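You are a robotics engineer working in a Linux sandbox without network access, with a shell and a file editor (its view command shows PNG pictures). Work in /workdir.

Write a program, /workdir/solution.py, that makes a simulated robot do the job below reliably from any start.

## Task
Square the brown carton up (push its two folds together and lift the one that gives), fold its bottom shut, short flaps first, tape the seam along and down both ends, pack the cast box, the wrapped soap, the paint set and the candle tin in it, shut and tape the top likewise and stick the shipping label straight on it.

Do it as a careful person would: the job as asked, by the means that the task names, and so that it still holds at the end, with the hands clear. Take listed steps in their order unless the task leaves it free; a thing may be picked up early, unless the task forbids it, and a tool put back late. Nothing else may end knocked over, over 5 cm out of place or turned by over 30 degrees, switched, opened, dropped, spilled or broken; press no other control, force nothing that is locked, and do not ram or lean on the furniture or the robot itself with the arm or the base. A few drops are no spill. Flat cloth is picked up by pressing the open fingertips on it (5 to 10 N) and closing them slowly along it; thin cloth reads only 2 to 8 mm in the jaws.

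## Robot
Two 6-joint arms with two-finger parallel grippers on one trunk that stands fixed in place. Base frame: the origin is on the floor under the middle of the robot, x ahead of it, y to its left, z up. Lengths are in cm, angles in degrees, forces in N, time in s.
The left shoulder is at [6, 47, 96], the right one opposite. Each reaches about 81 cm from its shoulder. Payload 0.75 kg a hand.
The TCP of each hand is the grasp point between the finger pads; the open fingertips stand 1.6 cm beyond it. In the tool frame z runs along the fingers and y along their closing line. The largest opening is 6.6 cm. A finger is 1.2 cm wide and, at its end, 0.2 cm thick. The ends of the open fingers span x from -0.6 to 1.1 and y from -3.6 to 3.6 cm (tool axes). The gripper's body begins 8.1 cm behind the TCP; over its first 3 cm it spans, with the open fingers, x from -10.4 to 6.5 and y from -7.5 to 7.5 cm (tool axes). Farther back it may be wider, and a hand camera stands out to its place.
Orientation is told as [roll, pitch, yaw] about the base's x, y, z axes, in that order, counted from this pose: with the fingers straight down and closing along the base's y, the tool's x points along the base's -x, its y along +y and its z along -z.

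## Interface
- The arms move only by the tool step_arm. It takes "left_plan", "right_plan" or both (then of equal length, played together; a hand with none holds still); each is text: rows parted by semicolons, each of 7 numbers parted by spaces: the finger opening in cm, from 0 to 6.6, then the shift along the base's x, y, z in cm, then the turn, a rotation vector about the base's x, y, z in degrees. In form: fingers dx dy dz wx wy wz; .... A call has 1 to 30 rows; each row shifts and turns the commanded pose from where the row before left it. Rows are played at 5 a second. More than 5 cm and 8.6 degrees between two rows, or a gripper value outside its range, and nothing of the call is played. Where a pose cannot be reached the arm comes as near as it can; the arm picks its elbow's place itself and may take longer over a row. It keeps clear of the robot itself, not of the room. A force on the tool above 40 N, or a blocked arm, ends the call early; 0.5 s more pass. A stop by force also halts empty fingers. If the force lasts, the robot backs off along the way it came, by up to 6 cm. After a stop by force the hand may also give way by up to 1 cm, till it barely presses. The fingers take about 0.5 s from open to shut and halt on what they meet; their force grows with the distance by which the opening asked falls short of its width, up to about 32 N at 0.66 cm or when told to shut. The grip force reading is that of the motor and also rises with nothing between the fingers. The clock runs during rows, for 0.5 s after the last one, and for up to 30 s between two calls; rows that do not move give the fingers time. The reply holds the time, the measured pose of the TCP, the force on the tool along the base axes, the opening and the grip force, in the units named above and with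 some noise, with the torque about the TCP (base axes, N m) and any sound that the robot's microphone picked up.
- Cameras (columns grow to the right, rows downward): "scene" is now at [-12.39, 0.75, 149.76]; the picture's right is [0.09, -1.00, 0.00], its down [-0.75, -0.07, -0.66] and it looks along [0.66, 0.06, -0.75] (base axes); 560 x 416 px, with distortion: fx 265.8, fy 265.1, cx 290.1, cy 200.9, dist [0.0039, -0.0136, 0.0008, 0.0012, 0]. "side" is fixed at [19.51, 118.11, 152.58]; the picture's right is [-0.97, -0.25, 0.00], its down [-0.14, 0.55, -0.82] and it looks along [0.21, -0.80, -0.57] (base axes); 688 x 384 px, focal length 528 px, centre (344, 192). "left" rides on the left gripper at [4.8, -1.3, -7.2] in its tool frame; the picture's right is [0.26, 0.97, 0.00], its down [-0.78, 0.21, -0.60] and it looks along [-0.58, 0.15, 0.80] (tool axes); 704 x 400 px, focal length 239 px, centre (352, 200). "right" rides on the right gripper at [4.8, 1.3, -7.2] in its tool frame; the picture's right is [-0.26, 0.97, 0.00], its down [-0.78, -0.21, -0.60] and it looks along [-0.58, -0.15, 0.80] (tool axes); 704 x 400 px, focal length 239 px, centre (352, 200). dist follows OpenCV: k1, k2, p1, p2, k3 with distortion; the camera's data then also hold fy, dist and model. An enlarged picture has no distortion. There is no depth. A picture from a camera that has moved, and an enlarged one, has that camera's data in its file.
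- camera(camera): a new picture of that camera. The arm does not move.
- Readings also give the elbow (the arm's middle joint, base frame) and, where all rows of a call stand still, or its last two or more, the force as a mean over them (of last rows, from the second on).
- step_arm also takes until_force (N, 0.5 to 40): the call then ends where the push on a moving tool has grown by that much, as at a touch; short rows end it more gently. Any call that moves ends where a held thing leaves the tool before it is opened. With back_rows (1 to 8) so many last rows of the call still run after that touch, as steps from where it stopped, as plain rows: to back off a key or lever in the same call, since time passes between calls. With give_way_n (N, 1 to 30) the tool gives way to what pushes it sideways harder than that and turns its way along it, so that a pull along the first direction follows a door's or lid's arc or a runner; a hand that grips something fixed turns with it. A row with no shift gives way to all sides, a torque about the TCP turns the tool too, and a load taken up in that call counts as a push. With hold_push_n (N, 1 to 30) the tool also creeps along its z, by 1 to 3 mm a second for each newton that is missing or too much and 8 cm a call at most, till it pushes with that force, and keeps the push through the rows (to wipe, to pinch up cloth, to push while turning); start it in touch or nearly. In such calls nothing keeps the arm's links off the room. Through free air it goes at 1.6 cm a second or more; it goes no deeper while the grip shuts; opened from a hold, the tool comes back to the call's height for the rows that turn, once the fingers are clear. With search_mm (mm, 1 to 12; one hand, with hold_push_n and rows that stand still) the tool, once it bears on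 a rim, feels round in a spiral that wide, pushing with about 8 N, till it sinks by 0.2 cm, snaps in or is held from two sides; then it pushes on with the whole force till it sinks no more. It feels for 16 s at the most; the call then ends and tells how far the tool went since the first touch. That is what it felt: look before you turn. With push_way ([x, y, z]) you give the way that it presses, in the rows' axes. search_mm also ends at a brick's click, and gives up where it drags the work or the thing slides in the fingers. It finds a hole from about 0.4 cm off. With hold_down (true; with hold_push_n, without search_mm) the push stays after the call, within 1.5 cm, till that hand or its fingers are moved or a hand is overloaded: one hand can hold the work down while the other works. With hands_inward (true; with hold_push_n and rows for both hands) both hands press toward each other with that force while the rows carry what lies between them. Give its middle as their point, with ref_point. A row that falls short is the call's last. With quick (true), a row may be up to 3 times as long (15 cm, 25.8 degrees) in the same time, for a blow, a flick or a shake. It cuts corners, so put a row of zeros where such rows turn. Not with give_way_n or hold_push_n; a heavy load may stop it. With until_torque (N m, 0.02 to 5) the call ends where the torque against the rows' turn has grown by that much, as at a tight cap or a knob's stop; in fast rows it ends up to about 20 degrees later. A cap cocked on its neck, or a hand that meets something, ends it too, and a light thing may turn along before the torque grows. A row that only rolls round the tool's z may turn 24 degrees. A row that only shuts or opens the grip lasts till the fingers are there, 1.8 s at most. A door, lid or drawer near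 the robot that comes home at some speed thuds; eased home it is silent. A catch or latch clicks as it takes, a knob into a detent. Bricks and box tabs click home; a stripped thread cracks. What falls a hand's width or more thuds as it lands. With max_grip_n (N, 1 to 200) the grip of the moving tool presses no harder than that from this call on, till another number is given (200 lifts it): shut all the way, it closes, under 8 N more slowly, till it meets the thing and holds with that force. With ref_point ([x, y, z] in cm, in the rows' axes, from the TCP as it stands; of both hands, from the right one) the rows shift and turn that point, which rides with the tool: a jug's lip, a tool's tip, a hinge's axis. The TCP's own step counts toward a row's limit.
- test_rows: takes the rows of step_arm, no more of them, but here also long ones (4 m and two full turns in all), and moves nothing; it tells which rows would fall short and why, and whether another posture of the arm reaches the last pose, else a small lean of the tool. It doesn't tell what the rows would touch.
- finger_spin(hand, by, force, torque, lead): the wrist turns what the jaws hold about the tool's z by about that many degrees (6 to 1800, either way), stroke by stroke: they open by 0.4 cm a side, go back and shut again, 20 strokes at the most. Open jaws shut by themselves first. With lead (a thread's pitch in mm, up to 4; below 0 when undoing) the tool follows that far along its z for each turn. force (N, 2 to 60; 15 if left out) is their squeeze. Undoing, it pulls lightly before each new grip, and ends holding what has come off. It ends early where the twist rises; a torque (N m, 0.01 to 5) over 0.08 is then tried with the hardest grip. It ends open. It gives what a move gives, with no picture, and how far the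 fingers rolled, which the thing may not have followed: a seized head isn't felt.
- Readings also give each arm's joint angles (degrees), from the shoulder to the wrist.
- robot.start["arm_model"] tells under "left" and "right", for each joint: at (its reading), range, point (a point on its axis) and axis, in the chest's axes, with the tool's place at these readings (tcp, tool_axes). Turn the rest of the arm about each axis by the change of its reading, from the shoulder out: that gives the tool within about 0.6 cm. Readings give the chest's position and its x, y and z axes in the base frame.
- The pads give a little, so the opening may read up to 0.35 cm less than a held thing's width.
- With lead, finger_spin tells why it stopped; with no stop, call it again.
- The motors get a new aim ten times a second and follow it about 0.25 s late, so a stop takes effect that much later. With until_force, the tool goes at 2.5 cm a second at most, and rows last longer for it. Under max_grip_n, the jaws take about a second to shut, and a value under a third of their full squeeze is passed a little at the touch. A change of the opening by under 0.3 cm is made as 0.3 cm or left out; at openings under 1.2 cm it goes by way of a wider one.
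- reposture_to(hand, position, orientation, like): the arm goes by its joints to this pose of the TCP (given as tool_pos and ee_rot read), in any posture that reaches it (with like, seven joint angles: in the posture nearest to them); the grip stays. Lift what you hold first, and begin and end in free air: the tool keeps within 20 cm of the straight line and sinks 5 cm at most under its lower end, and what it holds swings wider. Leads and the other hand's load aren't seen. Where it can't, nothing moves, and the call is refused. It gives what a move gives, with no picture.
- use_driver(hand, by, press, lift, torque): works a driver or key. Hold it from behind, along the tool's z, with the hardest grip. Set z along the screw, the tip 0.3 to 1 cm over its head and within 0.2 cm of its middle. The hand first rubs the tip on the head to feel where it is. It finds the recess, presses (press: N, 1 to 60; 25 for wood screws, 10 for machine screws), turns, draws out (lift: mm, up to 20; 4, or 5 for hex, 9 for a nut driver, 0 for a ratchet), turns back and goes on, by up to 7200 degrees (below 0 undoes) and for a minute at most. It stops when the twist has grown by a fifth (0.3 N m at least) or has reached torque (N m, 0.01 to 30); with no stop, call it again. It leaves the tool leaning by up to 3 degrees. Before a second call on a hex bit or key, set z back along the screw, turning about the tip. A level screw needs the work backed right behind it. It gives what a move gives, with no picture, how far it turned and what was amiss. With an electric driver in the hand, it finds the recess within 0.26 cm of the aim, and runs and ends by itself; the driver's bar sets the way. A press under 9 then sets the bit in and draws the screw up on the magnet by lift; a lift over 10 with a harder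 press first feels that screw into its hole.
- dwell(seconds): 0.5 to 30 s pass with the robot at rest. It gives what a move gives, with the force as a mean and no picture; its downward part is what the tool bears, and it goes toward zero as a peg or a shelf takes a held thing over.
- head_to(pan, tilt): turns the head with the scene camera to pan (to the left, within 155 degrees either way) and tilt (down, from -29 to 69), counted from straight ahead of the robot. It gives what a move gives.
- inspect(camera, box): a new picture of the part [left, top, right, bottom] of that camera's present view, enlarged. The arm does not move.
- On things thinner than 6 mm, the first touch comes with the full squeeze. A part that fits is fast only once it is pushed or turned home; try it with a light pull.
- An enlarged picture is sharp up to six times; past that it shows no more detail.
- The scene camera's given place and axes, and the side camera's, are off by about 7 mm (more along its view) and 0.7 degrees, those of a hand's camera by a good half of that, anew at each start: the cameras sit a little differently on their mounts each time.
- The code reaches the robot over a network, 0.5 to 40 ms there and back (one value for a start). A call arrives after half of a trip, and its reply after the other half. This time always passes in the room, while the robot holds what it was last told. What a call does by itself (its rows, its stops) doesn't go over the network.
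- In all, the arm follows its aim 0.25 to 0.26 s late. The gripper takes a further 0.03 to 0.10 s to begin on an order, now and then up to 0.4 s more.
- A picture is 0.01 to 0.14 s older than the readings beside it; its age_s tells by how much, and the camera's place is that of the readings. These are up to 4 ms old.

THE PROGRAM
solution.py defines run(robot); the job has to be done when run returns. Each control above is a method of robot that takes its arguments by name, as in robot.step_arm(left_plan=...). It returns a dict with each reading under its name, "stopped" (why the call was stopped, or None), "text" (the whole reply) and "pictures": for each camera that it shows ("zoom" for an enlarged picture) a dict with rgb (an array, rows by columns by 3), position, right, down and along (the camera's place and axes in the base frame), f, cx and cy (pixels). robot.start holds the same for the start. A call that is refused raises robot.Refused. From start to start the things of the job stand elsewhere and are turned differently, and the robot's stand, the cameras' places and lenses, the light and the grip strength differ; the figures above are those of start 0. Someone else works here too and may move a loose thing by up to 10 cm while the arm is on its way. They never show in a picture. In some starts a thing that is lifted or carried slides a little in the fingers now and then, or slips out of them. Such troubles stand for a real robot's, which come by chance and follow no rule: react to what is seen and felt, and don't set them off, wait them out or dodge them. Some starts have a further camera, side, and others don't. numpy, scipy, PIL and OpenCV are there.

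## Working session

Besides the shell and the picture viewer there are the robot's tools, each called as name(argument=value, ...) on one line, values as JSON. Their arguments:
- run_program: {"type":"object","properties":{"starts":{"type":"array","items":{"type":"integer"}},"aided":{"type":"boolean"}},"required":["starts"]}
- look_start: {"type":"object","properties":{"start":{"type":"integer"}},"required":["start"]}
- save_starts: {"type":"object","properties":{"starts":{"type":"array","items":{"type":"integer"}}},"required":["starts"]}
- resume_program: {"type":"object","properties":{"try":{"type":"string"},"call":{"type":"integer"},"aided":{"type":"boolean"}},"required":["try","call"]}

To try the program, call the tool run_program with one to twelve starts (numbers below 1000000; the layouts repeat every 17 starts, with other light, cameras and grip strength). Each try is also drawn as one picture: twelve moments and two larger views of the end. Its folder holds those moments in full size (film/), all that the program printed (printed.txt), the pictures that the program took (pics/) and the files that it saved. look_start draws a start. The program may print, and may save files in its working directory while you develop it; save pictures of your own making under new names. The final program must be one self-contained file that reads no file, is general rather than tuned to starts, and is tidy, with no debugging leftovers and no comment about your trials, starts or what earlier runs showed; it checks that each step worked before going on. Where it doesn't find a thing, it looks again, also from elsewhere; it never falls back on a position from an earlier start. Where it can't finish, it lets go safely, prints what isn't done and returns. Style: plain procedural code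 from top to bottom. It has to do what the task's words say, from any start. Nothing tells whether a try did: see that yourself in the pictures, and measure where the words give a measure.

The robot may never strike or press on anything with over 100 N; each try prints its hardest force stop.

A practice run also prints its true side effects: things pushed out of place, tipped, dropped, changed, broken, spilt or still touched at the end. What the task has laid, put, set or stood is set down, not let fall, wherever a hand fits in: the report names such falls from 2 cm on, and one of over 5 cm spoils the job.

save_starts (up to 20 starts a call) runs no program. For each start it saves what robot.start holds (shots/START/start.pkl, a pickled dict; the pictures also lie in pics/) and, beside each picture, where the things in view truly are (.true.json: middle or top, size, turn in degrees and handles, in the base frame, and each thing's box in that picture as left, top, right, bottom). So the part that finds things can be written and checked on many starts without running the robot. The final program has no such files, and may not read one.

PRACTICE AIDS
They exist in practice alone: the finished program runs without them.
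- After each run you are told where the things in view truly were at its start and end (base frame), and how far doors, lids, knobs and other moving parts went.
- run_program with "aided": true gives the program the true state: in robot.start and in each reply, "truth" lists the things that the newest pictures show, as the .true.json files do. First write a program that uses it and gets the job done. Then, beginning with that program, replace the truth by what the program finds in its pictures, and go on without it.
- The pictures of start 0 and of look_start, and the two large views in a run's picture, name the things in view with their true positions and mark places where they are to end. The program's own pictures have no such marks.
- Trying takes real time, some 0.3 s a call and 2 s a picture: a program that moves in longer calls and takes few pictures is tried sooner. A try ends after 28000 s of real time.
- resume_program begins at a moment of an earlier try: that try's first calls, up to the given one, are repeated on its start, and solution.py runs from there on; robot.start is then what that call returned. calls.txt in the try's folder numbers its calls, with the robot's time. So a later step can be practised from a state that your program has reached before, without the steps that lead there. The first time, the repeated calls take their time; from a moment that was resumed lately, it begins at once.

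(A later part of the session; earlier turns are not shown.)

run_program(starts=[256,258,259,261,262,263,264,265,266,267,268,269], aided=true)

```text
start 256: the program ran to its end; ended at 1105 s after 614 calls; force stops 0; side effects: none; picture: runs/088_start256/film.png
truly, at the start (base frame, cm): brown carton middle [32.7, -12.4, 74.2], turned -61.0 degrees; cast box middle [27.0, 10.8, 75.5], turned -88.0 degrees; brown carton inside top [29.1, -14.4, 81.8], turned -61.0 degrees; wrapped soap middle [37.3, 16.9, 75.3], turned 11.0 degrees; paint set middle [26.4, -44.4, 75.6], turned -85.0 degrees; candle tin middle [26.5, 32.8, 75.8], turned 105.0 degrees; shipping label middle [53.3, 16.7, 81.5], turned -76.0 degrees; brown carton back wall middle [40.0, -25.5, 75.1], turned to 178.0 degrees (shut 90.0, open 0.0); brown carton back bottom flap middle [32.5, -29.7, 75.1], turned to 0.0 degrees (shut 90.0, open 0.0); brown carton back top flap middle [47.6, -21.3, 75.1], turned to 0.0 degrees (shut 90.0, open 0.0); brown carton front bottom flap middle [25.2, -16.6, 74.2], turned to 0.0 degrees (shut 90.0, open 0.0); brown carton left top flap middle [38.2, -5.3, 74.8], turned to 0.0 degrees (shut 90.0, open 0.0); brown carton left wall middle [31.0, -9.3, 74.8], turned to 2.0 degrees (shut 90.0, open 0.0); brown carton left bottom flap middle [23.8, -13.3, 74.8], turned to 0.0 degrees (shut 90.0, open 0.0); brown carton front top flap middle [40.3, -8.2, 74.2], turned to 0.0 degrees (shut 90.0, open 0.0); label feeder middle [55.8, 17.3, 77.7], turned -76.0 degrees
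truly, at the end (base frame, cm): brown carton middle [41.9, -16.2, 79.0], turned 144.0 degrees; cast box middle [40.1, -9.1, 76.2], turned -123.0 degrees; brown carton inside top [46.4, -9.9, 74.8], turned 144.0 degrees; wrapped soap middle [44.3, -12.5, 76.9], turned -124.0 degrees; paint set middle [48.2, -12.6, 76.2], turned 56.0 degrees; candle tin middle [47.0, -5.6, 77.5], turned -88.0 degrees; shipping label middle [53.3, 16.7, 81.5], turned -76.0 degrees; red tape gun middle [50.4, -37.6, 76.7], turned 43.0 degrees
truly, parts that move: brown carton back wall turns from 90 (shut) to 0 (open) degrees: 178 at the start, 45 to 178 on the way, 91 at the end; brown carton back bottom flap turns from 90 (shut) to 0 (open) degrees: 0 at the start, 0 to 91 on the way, 90 at the end; brown carton back top flap turns from 90 (shut) to 0 (open) degrees: 0 at the start, -120.6 to 90.6 on the way, 40.2 at the end; brown carton front bottom flap turns from 90 (shut) to 0 (open) degrees: 0 at the start, 0 to 91.1 on the way, 90 at the end; brown carton left top flap turns from 90 (shut) to 0 (open) degrees: 0 at the start, -2.6 to 172 on the way, 98.9 at the end; brown carton left wall turns from 90 (shut) to 0 (open) degrees: 2 at the start, 2 to 135 on the way, 89 at the end; brown carton left bottom flap turns from 90 (shut) to 0 (open) degrees: 0 at the start, -1.1 to 168.5 on the way, 89.7 at the end; brown carton front top flap turns from 90 (shut) to 0 (open) degrees: 0 at the start, -1 to 91.3 on the way, 53.7 at the end

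start 258: the program ran to its end; ended at 1068 s after 550 calls; force stops 0; side effects: none; picture: runs/088_start258/film.png
truly, at the start (base frame, cm): brown carton middle [39.5, -15.3, 74.2], turned -64.0 degrees; cast box middle [30.8, 26.5, 75.5], turned 46.0 degrees; brown carton inside top [35.7, -17.2, 81.8], turned -64.0 degrees; wrapped soap middle [28.6, 10.8, 75.3], turned -73.0 degrees; paint set middle [23.4, -33.4, 75.6], turned -103.0 degrees; candle tin middle [41.3, 27.5, 75.8], turned -148.0 degrees; shipping label middle [40.7, 11.0, 81.5], turned -126.0 degrees; brown carton back wall middle [46.0, -28.8, 75.1], turned to 178.0 degrees (shut 90.0, open 0.0); label feeder middle [42.8, 9.5, 77.7], turned -126.0 degrees; brown carton right wall middle [47.5, -32.0, 74.4], turned to 2.0 degrees (shut 90.0, open 0.0); brown carton back bottom flap middle [38.2, -32.6, 75.1], turned to 0.0 degrees (shut 90.0, open 0.0); brown carton back top flap middle [53.7, -25.1, 75.1], turned to 0.0 degrees (shut 90.0, open 0.0); brown carton right bottom flap middle [40.1, -35.6, 74.4], turned to -0.0 degrees (shut 90.0, open 0.0); brown carton right top flap middle [54.9, -28.4, 74.4], turned to -0.0 degrees (shut 90.0, open 0.0); brown carton front bottom flap middle [31.7, -19.1, 74.2], turned to 0.0 degrees (shut 90.0, open 0.0); brown carton left wall middle [37.9, -12.2, 74.8], turned to 2.0 degrees (shut 90.0, open 0.0)
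truly, at the end (base frame, cm): brown carton middle [35.9, -14.2, 79.0], turned 155.0 degrees; cast box middle [37.4, -9.9, 77.0], turned -113.0 degrees; brown carton inside top [39.1, -7.3, 74.8], turned 155.0 degrees; wrapped soap middle [33.0, -7.0, 76.0], turned -112.0 degrees; paint set middle [41.5, -9.0, 76.2], turned -113.0 degrees; candle tin middle [39.2, -2.8, 77.0], turned 154.0 degrees; shipping label middle [40.0, -4.3, 84.0], turned -115.0 degrees; red tape gun middle [46.0, -54.9, 76.9], turned 37.0 degrees
truly, parts that move: brown carton back wall turns from 90 (shut) to 0 (open) degrees: 178 at the start, 45 to 178 on the way, 90.7 at the end; brown carton right wall turns from 90 (shut) to 0 (open) degrees: 2 at the start, 2 to 135 on the way, 89.3 at the end; brown carton back bottom flap turns from 90 (shut) to 0 (open) degrees: 0 at the start, 0 to 90.8 on the way, 90 at the end; brown carton back top flap turns from 90 (shut) to 0 (open) degrees: 0 at the start, -118 to 90.6 on the way, 90.4 at the end; brown carton right bottom flap turns from 90 (shut) to 0 (open) degrees: -0 at the start, -1.5 to 166.4 on the way, 89.7 at the end; brown carton right top flap turns from 90 (shut) to 0 (open) degrees: -0 at the start, -0 to 142.5 on the way, 92.2 at the end; brown carton front bottom flap turns from 90 (shut) to 0 (open) degrees: 0 at the start, 0 to 90.9 on the way, 90 at the end; brown carton left wall turns from 90 (shut) to 0 (open) degrees: 2 at the start, 2 to 135 on the way, 89.3 at the end

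start 259: the program ran to its end; ended at 1141 s after 569 calls; force stops 0; side effects: none; picture: runs/088_start259/film.png
truly, at the start (base frame, cm): brown carton middle [40.8, 8.0, 74.2], turned -90.0 degrees; cast box middle [24.0, 23.3, 75.5], turned 106.0 degrees; brown carton inside top [36.5, 7.9, 81.8], turned -90.0 degrees; wrapped soap middle [35.8, 27.4, 75.3], turned 7.0 degrees; paint set middle [23.6, -24.6, 75.6], turned -79.0 degrees; candle tin middle [38.9, 36.7, 75.8], turned 101.0 degrees; shipping label middle [52.5, 25.1, 81.5], turned -91.0 degrees; brown carton back bottom flap middle [32.2, -7.1, 75.1], turned to 0.0 degrees (shut 90.0, open 0.0); brown carton back wall middle [40.9, -7.0, 75.1], turned to 178.0 degrees (shut 90.0, open 0.0); brown carton front bottom flap middle [32.1, 7.9, 74.2], turned to 0.0 degrees (shut 90.0, open 0.0); brown carton back top flap middle [49.5, -7.0, 75.1], turned to 0.0 degrees (shut 90.0, open 0.0); brown carton left bottom flap middle [32.5, 11.4, 74.8], turned to 0.0 degrees (shut 90.0, open 0.0); brown carton left wall middle [40.7, 11.5, 74.8], turned to 2.0 degrees (shut 90.0, open 0.0); brown carton front top flap middle [49.4, 8.0, 74.2], turned to 0.0 degrees (shut 90.0, open 0.0); brown carton left top flap middle [49.0, 11.5, 74.8], turned to 0.0 degrees (shut 90.0, open 0.0); label feeder middle [55.1, 25.0, 77.7], turned -91.0 degrees
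truly, at the end (base frame, cm): brown carton middle [36.3, -13.4, 79.0], turned 163.0 degrees; cast box middle [32.4, -7.1, 76.2], turned -106.0 degrees; brown carton inside top [38.5, -6.1, 74.8], turned 163.0 degrees; wrapped soap middle [37.8, -9.6, 76.9], turned -106.0 degrees; paint set middle [41.4, -8.2, 76.3], turned 74.0 degrees; candle tin middle [38.0, -0.7, 77.0], turned -15.0 degrees; shipping label middle [39.7, -2.8, 84.0], turned -107.0 degrees; candle jar middle [36.0, -80.5, 77.0], turned -90.0 degrees; red tape gun middle [43.0, -32.3, 76.9], turned 41.0 degrees; candle jar middle [45.5, -80.5, 77.0], turned -90.0 degrees
truly, parts that move: brown carton back bottom flap turns from 90 (shut) to 0 (open) degrees: 0 at the start, -0.2 to 90.8 on the way, 90 at the end; brown carton back wall turns from 90 (shut) to 0 (open) degrees: 178 at the start, 45 to 178 on the way, 90.8 at the end; brown carton front bottom flap turns from 90 (shut) to 0 (open) degrees: 0 at the start, 0 to 90.8 on the way, 90 at the end; brown carton back top flap turns from 90 (shut) to 0 (open) degrees: 0 at the start, -116.6 to 90.6 on the way, 90.3 at the end; brown carton left bottom flap turns from 90 (shut) to 0 (open) degrees: 0 at the start, -1.1 to 167.7 on the way, 89.7 at the end; brown carton left wall turns from 90 (shut) to 0 (open) degrees: 2 at the start, 2 to 135 on the way, 89.2 at the end; brown carton front top flap turns from 90 (shut) to 0 (open) degrees: 0 at the start, -1.1 to 90.7 on the way, 89.9 at the end; brown carton left top flap turns from 90 (shut) to 0 (open) degrees: 0 at the start, -2.6 to 167.1 on the way, 97 at the end

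start 261: the program ran to its end; ended at 854 s after 408 calls; force stops 0; side effects: none; picture: runs/088_start261/film.png
truly, at the start (base frame, cm): cast box middle [30.8, 13.7, 75.5], turned 31.0 degrees; brown carton inside top [31.3, -2.5, 81.8], turned -90.0 degrees; wrapped soap middle [27.8, 37.5, 75.3], turned 164.0 degrees; paint set middle [24.5, -37.0, 75.6], turned -88.0 degrees; candle tin middle [42.7, 35.5, 75.8], turned -21.0 degrees; shipping label middle [47.5, 23.0, 81.5], turned -90.0 degrees; label feeder middle [50.1, 23.0, 77.7], turned -90.0 degrees; brown carton back wall middle [35.5, -17.5, 75.1], turned to 178.0 degrees (shut 90.0, open 0.0); brown carton left wall middle [35.5, 1.0, 74.8], turned to 2.0 degrees (shut 90.0, open 0.0); brown carton back bottom flap middle [26.9, -17.5, 75.1], turned to 0.0 degrees (shut 90.0, open 0.0); brown carton front bottom flap middle [26.9, -2.5, 74.2], turned to 0.0 degrees (shut 90.0, open 0.0); brown carton left bottom flap middle [27.3, 1.0, 74.8], turned to 0.0 degrees (shut 90.0, open 0.0); brown carton back top flap middle [44.1, -17.5, 75.1], turned to 0.0 degrees (shut 90.0, open 0.0); brown carton front top flap middle [44.1, -2.5, 74.2], turned to 0.0 degrees (shut 90.0, open 0.0); brown carton left top flap middle [43.7, 1.0, 74.8], turned to 0.0 degrees (shut 90.0, open 0.0); leaflet middle [72.9, -10.0, 87.3], turned -90.0 degrees
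truly, at the end (base frame, cm): brown carton middle [37.6, -14.0, 79.0], turned 165.0 degrees; cast box middle [33.4, -8.2, 76.2], turned 76.0 degrees; brown carton inside top [39.6, -6.6, 74.8], turned 165.0 degrees; wrapped soap middle [38.7, -9.0, 76.9], turned -104.0 degrees; paint set middle [42.2, -8.3, 76.2], turned -104.0 degrees; candle tin middle [39.0, -1.7, 76.4], turned -132.0 degrees; shipping label middle [33.6, -0.1, 84.0], turned -85.0 degrees; red tape gun middle [42.7, -45.0, 76.9], turned 33.0 degrees
truly, parts that move: brown carton back wall turns from 90 (shut) to 0 (open) degrees: 178 at the start, 45 to 178 on the way, 91.2 at the end; brown carton left wall turns from 90 (shut) to 0 (open) degrees: 2 at the start, 2 to 135 on the way, 88.8 at the end; brown carton back bottom flap turns from 90 (shut) to 0 (open) degrees: 0 at the start, 0 to 90.8 on the way, 90 at the end; brown carton front bottom flap turns from 90 (shut) to 0 (open) degrees: 0 at the start, 0 to 91 on the way, 90 at the end; brown carton left bottom flap turns from 90 (shut) to 0 (open) degrees: 0 at the start, -1 to 169.2 on the way, 89.7 at the end; brown carton back top flap turns from 90 (shut) to 0 (open) degrees: 0 at the start, -121 to 90.5 on the way, 90.3 at the end; brown carton front top flap turns from 90 (shut) to 0 (open) degrees: 0 at the start, -1.1 to 90.7 on the way, 90.3 at the end; brown carton left top flap turns from 90 (shut) to 0 (open) degrees: 0 at the start, -3.3 to 168.4 on the way, 98.3 at the end

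start 262: the program ran to its end; ended at 868 s after 399 calls; force stops 0; side effects: none; picture: runs/088_start262/film.png
truly, at the start (base frame, cm): brown carton middle [31.8, -5.5, 74.2], turned -94.0 degrees; cast box middle [25.9, 20.0, 75.5], turned -113.0 degrees; brown carton inside top [27.6, -5.2, 81.8], turned -94.0 degrees; wrapped soap middle [37.6, 21.9, 75.3], turned 90.0 degrees; paint set middle [29.0, -36.6, 75.6], turned -65.0 degrees; candle tin middle [28.1, 34.4, 75.8], turned 0.0 degrees; shipping label middle [51.4, 22.2, 81.5], turned -62.0 degrees; label feeder middle [53.7, 23.5, 77.7], turned -62.0 degrees; brown carton back wall middle [30.8, -20.4, 75.1], turned to 178.0 degrees (shut 90.0, open 0.0); brown carton back top flap middle [39.4, -21.0, 75.1], turned to 0.0 degrees (shut 90.0, open 0.0); brown carton back bottom flap middle [22.2, -19.9, 75.1], turned to 0.0 degrees (shut 90.0, open 0.0); brown carton left wall middle [32.0, -2.0, 74.8], turned to 2.0 degrees (shut 90.0, open 0.0); brown carton front top flap middle [40.4, -6.0, 74.2], turned to 0.0 degrees (shut 90.0, open 0.0); brown carton left top flap middle [40.3, -2.5, 74.8], turned to 0.0 degrees (shut 90.0, open 0.0); brown carton front bottom flap middle [23.2, -4.9, 74.2], turned to 0.0 degrees (shut 90.0, open 0.0); brown carton left bottom flap middle [23.8, -1.4, 74.8], turned to 0.0 degrees (shut 90.0, open 0.0)
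truly, at the end (base frame, cm): brown carton middle [35.7, -17.4, 79.0], turned 166.0 degrees; cast box middle [31.8, -11.7, 76.2], turned -102.0 degrees; brown carton inside top [37.6, -9.9, 74.8], turned 166.0 degrees; wrapped soap middle [37.2, -13.0, 76.9], turned 79.0 degrees; paint set middle [40.8, -11.5, 76.3], turned -103.0 degrees; candle tin middle [36.5, -5.6, 77.4], turned 180.0 degrees; shipping label middle [37.8, -7.1, 84.0], turned -105.0 degrees; red tape gun middle [53.1, -46.2, 76.9], turned 12.0 degrees
truly, parts that move: brown carton back wall turns from 90 (shut) to 0 (open) degrees: 178 at the start, 45 to 178 on the way, 91.1 at the end; brown carton back top flap turns from 90 (shut) to 0 (open) degrees: 0 at the start, -118.9 to 90.6 on the way, 90.4 at the end; brown carton back bottom flap turns from 90 (shut) to 0 (open) degrees: 0 at the start, -0.1 to 90.8 on the way, 90 at the end; brown carton left wall turns from 90 (shut) to 0 (open) degrees: 2 at the start, 2 to 135 on the way, 88.9 at the end; brown carton front top flap turns from 90 (shut) to 0 (open) degrees: 0 at the start, -1.6 to 90.8 on the way, 90.4 at the end; brown carton left top flap turns from 90 (shut) to 0 (open) degrees: 0 at the start, -4.2 to 170.1 on the way, 99.9 at the end; brown carton front bottom flap turns from 90 (shut) to 0 (open) degrees: 0 at the start, 0 to 91.1 on the way, 90 at the end; brown carton left bottom flap turns from 90 (shut) to 0 (open) degrees: 0 at the start, -0.4 to 168.2 on the way, 89.7 at the end

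start 263: the program ran to its end; ended at 920 s after 453 calls; force stops 0; side effects: none; picture: runs/088_start263/film.png
truly, at the start (base frame, cm): brown carton middle [36.1, -4.5, 74.2], turned -97.0 degrees; cast box middle [26.2, 30.7, 75.5], turned 5.0 degrees; brown carton inside top [31.9, -3.9, 81.8], turned -97.0 degrees; wrapped soap middle [27.6, 15.6, 75.3], turned 50.0 degrees; paint set middle [25.7, -41.7, 75.6], turned -109.0 degrees; candle tin middle [48.7, 37.8, 75.8], turned 21.0 degrees; shipping label middle [49.4, 21.4, 81.5], turned -120.0 degrees; label feeder middle [51.6, 20.1, 77.7], turned -120.0 degrees; brown carton left wall middle [36.6, -1.0, 74.8], turned to 2.0 degrees (shut 90.0, open 0.0); brown carton left bottom flap middle [28.4, 0.1, 74.8], turned to 0.0 degrees (shut 90.0, open 0.0); brown carton back bottom flap middle [25.7, -18.2, 75.1], turned to 0.0 degrees (shut 90.0, open 0.0); brown carton left top flap middle [44.7, -2.0, 74.8], turned to 0.0 degrees (shut 90.0, open 0.0); brown carton front bottom flap middle [27.6, -3.4, 74.2], turned to 0.0 degrees (shut 90.0, open 0.0); brown carton back wall middle [34.2, -19.3, 75.1], turned to 178.0 degrees (shut 90.0, open 0.0); brown carton right bottom flap middle [25.6, -21.8, 74.4], turned to -0.0 degrees (shut 90.0, open 0.0); brown carton right wall middle [33.8, -22.8, 74.4], turned to 2.0 degrees (shut 90.0, open 0.0)
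truly, at the end (base frame, cm): brown carton middle [36.1, -14.9, 79.0], turned 156.0 degrees; cast box middle [37.8, -9.1, 77.0], turned 67.0 degrees; brown carton inside top [39.2, -7.9, 74.8], turned 156.0 degrees; wrapped soap middle [32.4, -7.9, 76.0], turned 67.0 degrees; paint set middle [41.4, -9.6, 76.2], turned -113.0 degrees; candle tin middle [38.8, -2.8, 77.0], turned 171.0 degrees; shipping label middle [40.6, -4.9, 84.0], turned -113.0 degrees; red tape gun middle [46.8, -43.5, 76.9], turned 59.0 degrees
truly, parts that move: brown carton left wall turns from 90 (shut) to 0 (open) degrees: 2 at the start, 2 to 135 on the way, 87.4 at the end; brown carton left bottom flap turns from 90 (shut) to 0 (open) degrees: 0 at the start, -1.5 to 169.7 on the way, 89.7 at the end; brown carton back bottom flap turns from 90 (shut) to 0 (open) degrees: 0 at the start, -0.9 to 90.5 on the way, 90 at the end; brown carton left top flap turns from 90 (shut) to 0 (open) degrees: 0 at the start, -4.7 to 172 on the way, 99.4 at the end; brown carton front bottom flap turns from 90 (shut) to 0 (open) degrees: 0 at the start, -0.7 to 90.5 on the way, 90 at the end; brown carton back wall turns from 90 (shut) to 0 (open) degrees: 178 at the start, 45 to 178 on the way, 92.6 at the end; brown carton right bottom flap turns from 90 (shut) to 0 (open) degrees: -0 at the start, -1.8 to 166.3 on the way, 89.7 at the end; brown carton right wall turns from 90 (shut) to 0 (open) degrees: 2 at the start, 2 to 135 on the way, 87.4 at the end

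start 264: the program ran to its end; ended at 884 s after 436 calls; force stops 0; side effects: none; picture: runs/088_start264/film.png
truly, at the start (base frame, cm): brown carton middle [32.2, -0.5, 74.2], turned -78.0 degrees; cast box middle [23.1, 18.2, 75.5], turned -88.0 degrees; brown carton inside top [28.1, -1.4, 81.8], turned -78.0 degrees; wrapped soap middle [42.0, 16.7, 75.3], turned 92.0 degrees; paint set middle [23.8, -37.0, 75.6], turned -84.0 degrees; candle tin middle [28.8, 30.3, 75.8], turned 69.0 degrees; shipping label middle [53.0, 25.3, 81.5], turned -118.0 degrees; brown carton back wall middle [35.5, -15.1, 75.1], turned to 178.0 degrees (shut 90.0, open 0.0); brown carton back bottom flap middle [27.1, -17.0, 75.1], turned to 0.0 degrees (shut 90.0, open 0.0); brown carton right wall middle [36.2, -18.6, 74.4], turned to 2.0 degrees (shut 90.0, open 0.0); brown carton back top flap middle [43.9, -13.3, 75.1], turned to 0.0 degrees (shut 90.0, open 0.0); brown carton right bottom flap middle [28.2, -20.4, 74.4], turned to -0.0 degrees (shut 90.0, open 0.0); brown carton right top flap middle [44.3, -16.8, 74.4], turned to -0.0 degrees (shut 90.0, open 0.0); brown carton left wall middle [31.5, 2.9, 74.8], turned to 2.0 degrees (shut 90.0, open 0.0); brown carton front bottom flap middle [23.8, -2.4, 74.2], turned to 0.0 degrees (shut 90.0, open 0.0); brown carton front top flap middle [40.7, 1.4, 74.2], turned to 0.0 degrees (shut 90.0, open 0.0)
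truly, at the end (base frame, cm): brown carton middle [36.4, -14.3, 79.0], turned 162.0 degrees; cast box middle [37.4, -9.9, 77.0], turned -107.0 degrees; brown carton inside top [38.8, -7.0, 74.8], turned 162.0 degrees; wrapped soap middle [32.8, -7.4, 76.0], turned 74.0 degrees; paint set middle [41.2, -9.3, 76.2], turned -107.0 degrees; candle tin middle [39.2, -1.3, 77.0], turned -18.0 degrees; shipping label middle [40.3, -3.8, 84.0], turned -108.0 degrees; red tape gun middle [45.2, -47.8, 76.9], turned 38.0 degrees
truly, parts that move: brown carton back wall turns from 90 (shut) to 0 (open) degrees: 178 at the start, 45 to 178 on the way, 91 at the end; brown carton back bottom flap turns from 90 (shut) to 0 (open) degrees: 0 at the start, 0 to 90.8 on the way, 90 at the end; brown carton right wall turns from 90 (shut) to 0 (open) degrees: 2 at the start, 2 to 135 on the way, 89 at the end; brown carton back top flap turns from 90 (shut) to 0 (open) degrees: 0 at the start, -115.9 to 90.6 on the way, 90.3 at the end; brown carton right bottom flap turns from 90 (shut) to 0 (open) degrees: -0 at the start, -1.5 to 169.6 on the way, 89.7 at the end; brown carton right top flap turns from 90 (shut) to 0 (open) degrees: -0 at the start, -0 to 142.5 on the way, 91.4 at the end; brown carton left wall turns from 90 (shut) to 0 (open) degrees: 2 at the start, 2 to 135 on the way, 89 at the end; brown carton front bottom flap turns from 90 (shut) to 0 (open) degrees: 0 at the start, 0 to 91 on the way, 90 at the end

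start 265: the program ran to its end; ended at 263 s after 105 calls; force stops 0; side effects: none; picture: runs/088_start265/film.png
truly, at the start (base frame, cm): brown carton middle [29.0, -16.5, 74.2], turned -68.0 degrees; cast box middle [30.4, 16.9, 75.5], turned -149.0 degrees; brown carton inside top [25.1, -18.1, 81.8], turned -68.0 degrees; wrapped soap middle [34.8, 6.1, 75.3], turned 45.0 degrees; paint set middle [22.0, -46.4, 75.6], turned -85.0 degrees; candle tin middle [38.5, 31.1, 75.8], turned 73.0 degrees; shipping label middle [49.3, 10.4, 81.5], turned -72.0 degrees; brown carton back top flap middle [42.7, -27.1, 75.1], turned to 0.0 degrees (shut 90.0, open 0.0); brown carton back wall middle [34.7, -30.4, 75.1], turned to 178.0 degrees (shut 90.0, open 0.0); brown carton back bottom flap middle [26.7, -33.6, 75.1], turned to 0.0 degrees (shut 90.0, open 0.0); brown carton front top flap middle [37.0, -13.2, 74.2], turned to 0.0 degrees (shut 90.0, open 0.0); brown carton left top flap middle [35.3, -10.1, 74.8], turned to 0.0 degrees (shut 90.0, open 0.0); brown carton left wall middle [27.7, -13.3, 74.8], turned to 2.0 degrees (shut 90.0, open 0.0); leaflet middle [69.1, -23.7, 87.3], turned -94.0 degrees; brown carton left bottom flap middle [20.0, -16.4, 74.8], turned to 0.0 degrees (shut 90.0, open 0.0); label feeder middle [51.8, 11.2, 77.7], turned -72.0 degrees
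truly, at the end (base frame, cm): brown carton middle [31.0, -10.2, 74.2], turned -83.0 degrees; cast box middle [30.4, 16.9, 75.5], turned -149.0 degrees; brown carton inside top [26.8, -10.7, 81.8], turned -83.0 degrees; wrapped soap middle [36.2, 7.5, 75.3], turned 56.0 degrees; paint set middle [22.0, -46.4, 75.6], turned -85.0 degrees; candle tin middle [38.5, 31.1, 75.8], turned 73.0 degrees; shipping label middle [49.3, 10.4, 81.5], turned -72.0 degrees; red tape gun middle [45.9, -56.7, 76.9], turned 14.0 degrees; brown carton right bottom flap middle [24.2, -22.1, 81.9], turned to 1.3 degrees (shut 90.0, open 0.0); brown carton right wall middle [32.4, -21.2, 81.9], turned to 90.5 degrees (shut 90.0, open 0.0)
truly, parts that move: brown carton back top flap turns from 90 (shut) to 0 (open) degrees: 0 at the start, 0 to 0.6 on the way, 0.6 at the end; brown carton back wall turns from 90 (shut) to 0 (open) degrees: 178 at the start, 45 to 178 on the way, 89.5 at the end; brown carton back bottom flap turns from 90 (shut) to 0 (open) degrees: 0 at the start, -4.3 to 11.2 on the way, 0.9 at the end; brown carton front top flap turns from 90 (shut) to 0 (open) degrees: 0 at the start, 0 to 1 on the way, 0.9 at the end; brown carton left top flap turns from 90 (shut) to 0 (open) degrees: 0 at the start, 0 to 7.6 on the way, 1.2 at the end; brown carton left wall turns from 90 (shut) to 0 (open) degrees: 2 at the start, 2 to 135 on the way, 90.5 at the end; brown carton left bottom flap turns from 90 (shut) to 0 (open) degrees: 0 at the start, -5.8 to 4.7 on the way, 1.4 at the end; brown carton front bottom flap turns from 90 (shut) to 0 (open) degrees: 0 at the start, -0.7 to 1.2 on the way, 1.2 at the end

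start 266: the program ran to its end; ended at 856 s after 420 calls; force stops 0; side effects: none; picture: runs/088_start266/film.png
truly, at the start (base frame, cm): brown carton middle [36.7, 6.3, 74.2], turned -86.0 degrees; cast box middle [25.5, 25.1, 75.5], turned -113.0 degrees; brown carton inside top [32.5, 6.0, 81.8], turned -86.0 degrees; wrapped soap middle [35.7, 46.4, 75.3], turned -97.0 degrees; paint set middle [23.5, -31.2, 75.6], turned -77.0 degrees; candle tin middle [42.9, 34.3, 75.8], turned 36.0 degrees; shipping label middle [55.2, 29.6, 81.5], turned -72.0 degrees; brown carton front bottom flap middle [28.1, 5.6, 74.2], turned to 0.0 degrees (shut 90.0, open 0.0); brown carton back bottom flap middle [29.2, -9.3, 75.1], turned to 0.0 degrees (shut 90.0, open 0.0); brown carton left bottom flap middle [28.2, 9.2, 74.8], turned to 0.0 degrees (shut 90.0, open 0.0); brown carton back wall middle [37.8, -8.6, 75.1], turned to 178.0 degrees (shut 90.0, open 0.0); brown carton left wall middle [36.4, 9.8, 74.8], turned to 2.0 degrees (shut 90.0, open 0.0); label feeder middle [57.6, 30.4, 77.7], turned -72.0 degrees; brown carton front top flap middle [45.3, 7.0, 74.2], turned to 0.0 degrees (shut 90.0, open 0.0); brown carton left top flap middle [44.6, 10.5, 74.8], turned to 0.0 degrees (shut 90.0, open 0.0); brown carton back top flap middle [46.4, -8.0, 75.1], turned to 0.0 degrees (shut 90.0, open 0.0)
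truly, at the end (base frame, cm): brown carton middle [36.0, -14.1, 79.0], turned 161.0 degrees; cast box middle [32.6, -7.8, 76.2], turned -107.0 degrees; brown carton inside top [38.6, -6.8, 74.8], turned 161.0 degrees; wrapped soap middle [37.7, -9.1, 76.9], turned 73.0 degrees; paint set middle [41.2, -8.8, 76.3], turned 73.0 degrees; candle tin middle [38.1, -1.9, 76.4], turned -73.0 degrees; shipping label middle [38.7, -4.3, 84.0], turned -110.0 degrees; red tape gun middle [43.3, -38.9, 76.9], turned 19.0 degrees; candle jar middle [36.0, -80.5, 77.0], turned -90.0 degrees; candle jar middle [45.5, -80.5, 77.0], turned -90.0 degrees
truly, parts that move: brown carton front bottom flap turns from 90 (shut) to 0 (open) degrees: 0 at the start, 0 to 91 on the way, 90 at the end; brown carton back bottom flap turns from 90 (shut) to 0 (open) degrees: 0 at the start, 0 to 90.7 on the way, 90 at the end; brown carton left bottom flap turns from 90 (shut) to 0 (open) degrees: 0 at the start, -1.1 to 163.2 on the way, 89.7 at the end; brown carton back wall turns from 90 (shut) to 0 (open) degrees: 178 at the start, 45 to 178 on the way, 91.2 at the end; brown carton left wall turns from 90 (shut) to 0 (open) degrees: 2 at the start, 2 to 135 on the way, 88.8 at the end; brown carton front top flap turns from 90 (shut) to 0 (open) degrees: 0 at the start, -1 to 90.7 on the way, 90.3 at the end; brown carton left top flap turns from 90 (shut) to 0 (open) degrees: 0 at the start, -3.3 to 168.5 on the way, 99 at the end; brown carton back top flap turns from 90 (shut) to 0 (open) degrees: 0 at the start, -117.9 to 90.5 on the way, 90.2 at the end

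start 267: the program ran to its end; ended at 887 s after 440 calls; force stops 0; side effects: none; picture: runs/088_start267/film.png
truly, at the start (base frame, cm): brown carton middle [35.4, -4.7, 74.2], turned -70.0 degrees; cast box middle [30.7, 17.3, 75.5], turned 102.0 degrees; brown carton inside top [31.4, -6.2, 81.8], turned -70.0 degrees; wrapped soap middle [39.7, 15.3, 75.3], turned -71.0 degrees; paint set middle [27.2, -38.6, 75.6], turned -92.0 degrees; candle tin middle [54.2, 14.5, 75.8], turned -126.0 degrees; shipping label middle [37.6, 32.4, 81.5], turned -91.0 degrees; brown carton back wall middle [40.5, -18.8, 75.1], turned to 178.0 degrees (shut 90.0, open 0.0); brown carton back top flap middle [48.6, -15.9, 75.1], turned to 0.0 degrees (shut 90.0, open 0.0); brown carton back bottom flap middle [32.4, -21.8, 75.1], turned to 0.0 degrees (shut 90.0, open 0.0); brown carton front top flap middle [43.5, -1.8, 74.2], turned to 0.0 degrees (shut 90.0, open 0.0); brown carton front bottom flap middle [27.3, -7.7, 74.2], turned to 0.0 degrees (shut 90.0, open 0.0); brown carton left wall middle [34.2, -1.4, 74.8], turned to 2.0 degrees (shut 90.0, open 0.0); brown carton left top flap middle [41.9, 1.4, 74.8], turned to 0.0 degrees (shut 90.0, open 0.0); brown carton left bottom flap middle [26.4, -4.3, 74.8], turned to 0.0 degrees (shut 90.0, open 0.0); red tape gun middle [49.5, -47.4, 76.9], turned 17.0 degrees
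truly, at the end (base frame, cm): brown carton middle [36.3, -16.0, 79.0], turned 167.0 degrees; cast box middle [37.2, -11.2, 77.0], turned 77.0 degrees; brown carton inside top [37.9, -8.5, 74.8], turned 167.0 degrees; wrapped soap middle [31.8, -9.6, 76.0], turned -101.0 degrees; paint set middle [40.9, -9.9, 76.3], turned -103.0 degrees; candle tin middle [36.9, -3.6, 76.4], turned 132.0 degrees; shipping label middle [37.6, 32.4, 81.5], turned -91.0 degrees; brown carton back top flap middle [38.5, -4.7, 83.8], turned to 90.5 degrees (shut 90.0, open 0.0); brown carton front top flap middle [37.1, -12.3, 83.8], turned to 90.6 degrees (shut 90.0, open 0.0); brown carton right wall middle [26.9, -6.0, 79.0], turned to 88.8 degrees (shut 90.0, open 0.0); brown carton back wall middle [39.3, -0.9, 79.0], turned to 91.2 degrees (shut 90.0, open 0.0); brown carton left top flap middle [45.0, -10.1, 82.8], turned to 98.9 degrees (shut 90.0, open 0.0); brown carton back bottom flap middle [38.5, -4.7, 74.2], turned to 90.0 degrees (shut 90.0, open 0.0); brown carton front bottom flap middle [37.1, -12.3, 74.2], turned to 90.0 degrees (shut 90.0, open 0.0); brown carton left wall middle [48.7, -10.9, 79.0], turned to 88.8 degrees (shut 90.0, open 0.0); brown carton left bottom flap middle [45.0, -10.1, 74.5], turned to 89.7 degrees (shut 90.0, open 0.0)
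truly, parts that move: brown carton back wall turns from 90 (shut) to 0 (open) degrees: 178 at the start, 45 to 178 on the way, 91.2 at the end; brown carton back top flap turns from 90 (shut) to 0 (open) degrees: 0 at the start, -121.2 to 90.6 on the way, 90.5 at the end; brown carton back bottom flap turns from 90 (shut) to 0 (open) degrees: 0 at the start, 0 to 90.8 on the way, 90 at the end; brown carton front top flap turns from 90 (shut) to 0 (open) degrees: 0 at the start, -1.1 to 90.9 on the way, 90.6 at the end; brown carton front bottom flap turns from 90 (shut) to 0 (open) degrees: 0 at the start, 0 to 91.2 on the way, 90 at the end; brown carton left wall turns from 90 (shut) to 0 (open) degrees: 2 at the start, 2 to 135 on the way, 88.8 at the end; brown carton left top flap turns from 90 (shut) to 0 (open) degrees: 0 at the start, -4.9 to 169.1 on the way, 98.9 at the end; brown carton left bottom flap turns from 90 (shut) to 0 (open) degrees: 0 at the start, -1.3 to 168.5 on the way, 89.7 at the end

start 268: the program ran to its end; ended at 842 s after 415 calls; force stops 0; side effects: none; picture: runs/088_start268/film.png
truly, at the start (base frame, cm): brown carton middle [35.5, -2.5, 74.2], turned -90.0 degrees; cast box middle [29.9, 22.9, 75.5], turned 5.0 degrees; brown carton inside top [31.3, -2.5, 81.8], turned -90.0 degrees; wrapped soap middle [34.5, 34.6, 75.3], turned -89.0 degrees; paint set middle [24.5, -37.0, 75.6], turned -88.0 degrees; candle tin middle [45.2, 33.5, 75.8], turned -12.0 degrees; shipping label middle [47.5, 23.0, 81.5], turned -90.0 degrees; label feeder middle [50.1, 23.0, 77.7], turned -90.0 degrees; brown carton left bottom flap middle [27.3, 1.0, 74.8], turned to 0.0 degrees (shut 90.0, open 0.0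); brown carton front bottom flap middle [26.9, -2.5, 74.2], turned to 0.0 degrees (shut 90.0, open 0.0); brown carton left wall middle [35.5, 1.0, 74.8], turned to 2.0 degrees (shut 90.0, open 0.0); brown carton back bottom flap middle [26.9, -17.5, 75.1], turned to 0.0 degrees (shut 90.0, open 0.0); brown carton back wall middle [35.5, -17.5, 75.1], turned to 178.0 degrees (shut 90.0, open 0.0); brown carton left top flap middle [43.7, 1.0, 74.8], turned to 0.0 degrees (shut 90.0, open 0.0); brown carton front top flap middle [44.1, -2.5, 74.2], turned to 0.0 degrees (shut 90.0, open 0.0); brown carton back top flap middle [44.1, -17.5, 75.1], turned to 0.0 degrees (shut 90.0, open 0.0)
truly, at the end (base frame, cm): brown carton middle [36.2, -14.3, 79.0], turned 162.0 degrees; cast box middle [32.4, -8.3, 76.2], turned 74.0 degrees; brown carton inside top [38.6, -7.0, 74.8], turned 162.0 degrees; wrapped soap middle [37.8, -9.8, 76.9], turned -106.0 degrees; paint set middle [41.1, -9.7, 76.3], turned -106.0 degrees; candle tin middle [37.6, -2.6, 76.4], turned 135.0 degrees; shipping label middle [39.5, -3.8, 84.0], turned -108.0 degrees; red tape gun middle [42.3, -45.3, 76.9], turned 31.0 degrees
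truly, parts that move: brown carton left bottom flap turns from 90 (shut) to 0 (open) degrees: 0 at the start, -2.1 to 165.7 on the way, 89.7 at the end; brown carton front bottom flap turns from 90 (shut) to 0 (open) degrees: 0 at the start, 0 to 91 on the way, 90 at the end; brown carton left wall turns from 90 (shut) to 0 (open) degrees: 2 at the start, 2 to 135 on the way, 88.3 at the end; brown carton back bottom flap turns from 90 (shut) to 0 (open) degrees: 0 at the start, 0 to 90.8 on the way, 90 at the end; brown carton back wall turns from 90 (shut) to 0 (open) degrees: 178 at the start, 45 to 178 on the way, 91.7 at the end; brown carton left top flap turns from 90 (shut) to 0 (open) degrees: 0 at the start, -1.5 to 168.1 on the way, 97 at the end; brown carton front top flap turns from 90 (shut) to 0 (open) degrees: 0 at the start, -1 to 90.6 on the way, 90.3 at the end; brown carton back top flap turns from 90 (shut) to 0 (open) degrees: 0 at the start, -114.3 to 90.4 on the way, 90.2 at the end

start 269: the program ran to its end; ended at 935 s after 459 calls; force stops 3, the hardest at 47 N; side effects: none; picture: runs/088_start269/film.png
truly, at the start (base frame, cm): brown carton middle [31.1, 1.4, 74.2], turned -89.0 degrees; cast box middle [39.6, 28.5, 75.5], turned 8.0 degrees; brown carton inside top [26.9, 1.4, 81.8], turned -89.0 degrees; wrapped soap middle [36.6, 18.1, 75.3], turned -6.0 degrees; paint set middle [22.7, -34.1, 75.6], turned -77.0 degrees; candle tin middle [26.5, 24.0, 75.8], turned -77.0 degrees; shipping label middle [52.4, 29.4, 81.5], turned -103.0 degrees; brown carton back wall middle [31.2, -13.6, 75.1], turned to 178.0 degrees (shut 90.0, open 0.0); brown carton back top flap middle [39.9, -13.5,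 75.1], turned to 0.0 degrees (shut 90.0, open 0.0); brown carton back bottom flap middle [22.6, -13.7, 75.1], turned to 0.0 degrees (shut 90.0, open 0.0); brown carton front top flap middle [39.7, 1.5, 74.2], turned to 0.0 degrees (shut 90.0, open 0.0); brown carton left wall middle [31.0, 4.9, 74.8], turned to 2.0 degrees (shut 90.0, open 0.0); brown carton left top flap middle [39.3, 5.0, 74.8], turned to 0.0 degrees (shut 90.0, open 0.0); brown carton front bottom flap middle [22.4, 1.3, 74.2], turned to 0.0 degrees (shut 90.0, open 0.0); brown carton left bottom flap middle [22.8, 4.8, 74.8], turned to 0.0 degrees (shut 90.0, open 0.0); label feeder middle [54.9, 28.8, 77.7], turned -103.0 degrees
truly, at the end (base frame, cm): brown carton middle [35.6, -14.4, 79.0], turned 162.0 degrees; cast box middle [36.7, -10.1, 77.0], turned -106.0 degrees; brown carton inside top [37.9, -7.1, 74.8], turned 162.0 degrees; wrapped soap middle [31.9, -7.8, 76.0], turned -106.0 degrees; paint set middle [40.6, -8.7, 76.2], turned 74.0 degrees; candle tin middle [37.4, -2.7, 77.4], turned 127.0 degrees; shipping label middle [39.9, -4.4, 84.0], turned -107.0 degrees; red tape gun middle [44.3, -42.7, 76.9], turned 28.0 degrees; candle jar middle [36.0, -85.5, 77.0], turned -90.0 degrees
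truly, parts that move: brown carton back wall turns from 90 (shut) to 0 (open) degrees: 178 at the start, 45 to 178 on the way, 89.6 at the end; brown carton back top flap turns from 90 (shut) to 0 (open) degrees: 0 at the start, -119 to 90.8 on the way, 90.3 at the end; brown carton back bottom flap turns from 90 (shut) to 0 (open) degrees: 0 at the start, -0.2 to 90.7 on the way, 90 at the end; brown carton front top flap turns from 90 (shut) to 0 (open) degrees: 0 at the start, -1.6 to 90.9 on the way, 90.3 at the end; brown carton left wall turns from 90 (shut) to 0 (open) degrees: 2 at the start, 2 to 135 on the way, 90.4 at the end; brown carton left top flap turns from 90 (shut) to 0 (open) degrees: 0 at the start, -3.8 to 168 on the way, 97.9 at the end; brown carton front bottom flap turns from 90 (shut) to 0 (open) degrees: 0 at the start, 0 to 91.1 on the way, 90 at the end; brown carton left bottom flap turns from 90 (shut) to 0 (open) degrees: 0 at the start, -1.8 to 168.6 on the way, 89.7 at the end
```

```bash
cd /workdir; for d in runs/088_*; do echo $d $(grep -E "END|FAILED" $d/log.txt | cut -c1-140) $(grep -c "^ *[0-9]* *tape \[" $d/log.txt); done; for s in 258 259 261 262 263 264 266 268 269; do grep -E "^ *[0-9]+ +(label|on feeder)" runs/088_start$s/log.txt | cut -c1-130 | sed "s/^/$s/"; done
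```

```text
runs/088_start256 551 FAILED Trouble('the flaps do not fold shut') | (41.9,-16.2,79.0) 144 90 3
runs/088_start258 484 == END t=1067 wall=1927 | (35.9,-14.2,79.0) 155 90 3
runs/088_start259 521 == END t=1140 wall=2022 | (36.3,-13.4,79.0) 163 90 5
runs/088_start261 378 == END t=853 wall=1531 | (37.6,-14.0,79.0) 165 90 3
runs/088_start262 381 == END t=868 wall=1469 | (35.7,-17.4,79.0) 166 90 3
runs/088_start263 417 == END t=919 wall=1669 | (36.1,-14.9,79.0) 156 90 4
runs/088_start264 385 == END t=883 wall=1529 | (36.4,-14.3,79.0) 162 90 3
runs/088_start265 105 FAILED Trouble('the carton does not stand as it should') rw=90 | (31.0,-10.2,74.2) -83 0 0
runs/088_start266 372 == END t=855 wall=1476 | (36.0,-14.1,79.0) 161 90 3
runs/088_start267 422 FAILED Trouble('I cannot take the label') fbf=90 kbf=90 lbf=90 ftf=91 ktf=90 ltf=99 lw=89 | (36.3,-16.0,79.0) 167 90 3
runs/088_start268 382 == END t=841 wall=1431 | (36.2,-14.3,79.0) 162 90 3
runs/088_start269 413 == END t=935 wall=1582 | (35.6,-14.4,79.0) 162 90 3
258458   on feeder [ 42.08   9.84 -37.24] 0.98
258461 label l e(0.0,-0.1,0.1) F(-9,8,10) w0.2 fbf=90 kbf=90 rbf=90 ftf=91 ktf=90 rtf=93 rw=89 | (35.9,-14.2,79.0) 155 90
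258465   label [-0.2   0.36 -0.1 ] 0.90 [40.3, -4.1, 92.4] -115.0 [ 39.13  -7.27 155.  ]
258484   label [-0.3   0.06  0.  ] 0.94 [40.0, -4.3, 84.0] -115.0 [ 39.13  -7.27 155.  ]
259496   on feeder [54.76 24.94 -1.3 ] 0.96
259499 label l e(0.2,0.0,0.3) F(-10,6,11) w0.1 fbf=90 kbf=90 lbf=90 ftf=90 ktf=90 ltf=97 lw=89 | (36.2,-13.5,79.0) 163 90
259503   label [-0.46 -0.2   0.23] 0.71 [39.0, -3.3, 92.4] -107.0 [ 38.44  -6.18 163.  ]
259521   label [0.4 0.2 0. ] 0.94 [39.7, -2.8, 84.0] -107.0 [ 38.54  -6.08 163.  ]
261353   on feeder [50.16 22.7  -0.54] 0.96
261356 label l e(0.2,-0.0,0.1) F(-11,6,14) w0.1 fbf=90 kbf=90 lbf=90 ftf=90 ktf=90 ltf=98 lw=89
261360   label [  4.98  -3.1  -19.42] 0.85 [39.8, -3.2, 92.6] -105.0 [ 39.41  -6.95 164.  ]
261378   label [-5.62  3.3  19.21] 0.95 [33.6, -0.1, 84.0] -85.0 [ 39.58  -6.61 165.  ]
262354   on feeder [53.63 23.88 28.88] 0.94
262357 label l e(-0.0,-0.1,0.3) F(-9,8,12) w0.2 kbf=90 lbf=90 ftf=90 ktf=90 ltf=100 lw=89 | (35.7,-17.5,79.0) 166 90
262361   label [0.1 0.5 0.4] 0.90 [38.0, -6.3, 93.1] -104.0 [ 37.55 -10.08 166.  ]
262381   label [-0.44 -0.3  -0.49] 0.94 [37.8, -7.1, 84.0] -105.0 [ 37.55  -9.98 166.  ]
263393   on feeder [ 51.05  20.51 -29.53] 0.96
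263396 label l e(0.3,-0.2,0.3) F(-16,7,16) w0.2 kbf=90 lbf=90 rbf=90 ktf=90 ltf=100 rtf=91 rw=87 | (36.8,-14.4,79.0) 159 90
263400   label [-1.42  0.24 -0.81] 0.93 [39.8, -4.0, 91.9] -111.0 [ 39.54  -7.26 159.  ]
263417   label [ 0.62 -0.2   0.74] 0.94 [40.6, -4.9, 84.0] -113.0 [ 39.21  -7.91 156.  ]
264358   on feeder [ 54.81  24.14 -27.87] 0.96
264361 label l e(0.3,-0.1,0.3) F(-15,8,16) w0.0 kbf=90 rbf=90 ktf=90 ltf=98 rtf=93 rw=89 | (36.5,-14.4,79.0) 162 90
264366   label [-1.46  0.6  -0.31] 0.82 [39.0, -3.5, 92.2] -108.0 [ 38.86  -7.12 162.  ]
264385   label [ 0.7   0.14 -0.37] 0.94 [40.3, -3.8, 84.0] -108.0 [ 38.76  -7.02 162.  ]
266344   on feeder [58.12 30.37 17.8 ] 0.91
266347 label l e(-0.0,-0.2,-0.0) F(-10,5,11) w0.1 kbf=90 lbf=90 ktf=90 ltf=99 lw=89 | (35.8,-14.5,79.0) 161 90
266351   label [0.4  1.1  1.35] 0.95 [39.0, -3.2, 93.1] -108.0 [ 38.29  -7.27 161.  ]
266372   label [-0.74 -0.62 -0.91] 0.96 [38.7, -4.3, 84.0] -110.0 [ 38.49  -6.87 161.  ]
268355   on feeder [49.68 23.28  0.04] 0.98
268358 label l e(-0.0,0.1,0.3) F(-10,6,13) w0.1 fbf=90 kbf=90 lbf=90 ftf=90 ktf=90 ltf=97 lw=88 | (36.2,-14.3,79.0) 162 90
268362   label [-0.34  0.42  0.19] 0.93 [39.0, -3.4, 92.8] -108.0 [ 38.56  -7.02 162.  ]
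268382   label [ 0.14 -0.06  0.  ] 0.96 [39.5, -3.8, 84.0] -108.0 [ 38.56  -7.02 162.  ]
269386   on feeder [ 55.02  28.69 -13.04] 0.96
269389 label l e(0.2,0.0,0.1) F(-11,3,11) w0.1 kbf=90 lbf=90 ftf=90 ktf=90 ltf=98 lw=90 | (35.6,-14.5,79.0) 162 90
269393   label [-1.82  0.6  -0.08] 0.90 [38.1, -3.6, 92.0] -109.0 [ 37.96  -7.22 162.  ]
269413   label [ 1.   -0.36  0.91] 0.94 [39.9, -4.4, 84.0] -107.0 [ 37.96  -7.12 162.  ]
```

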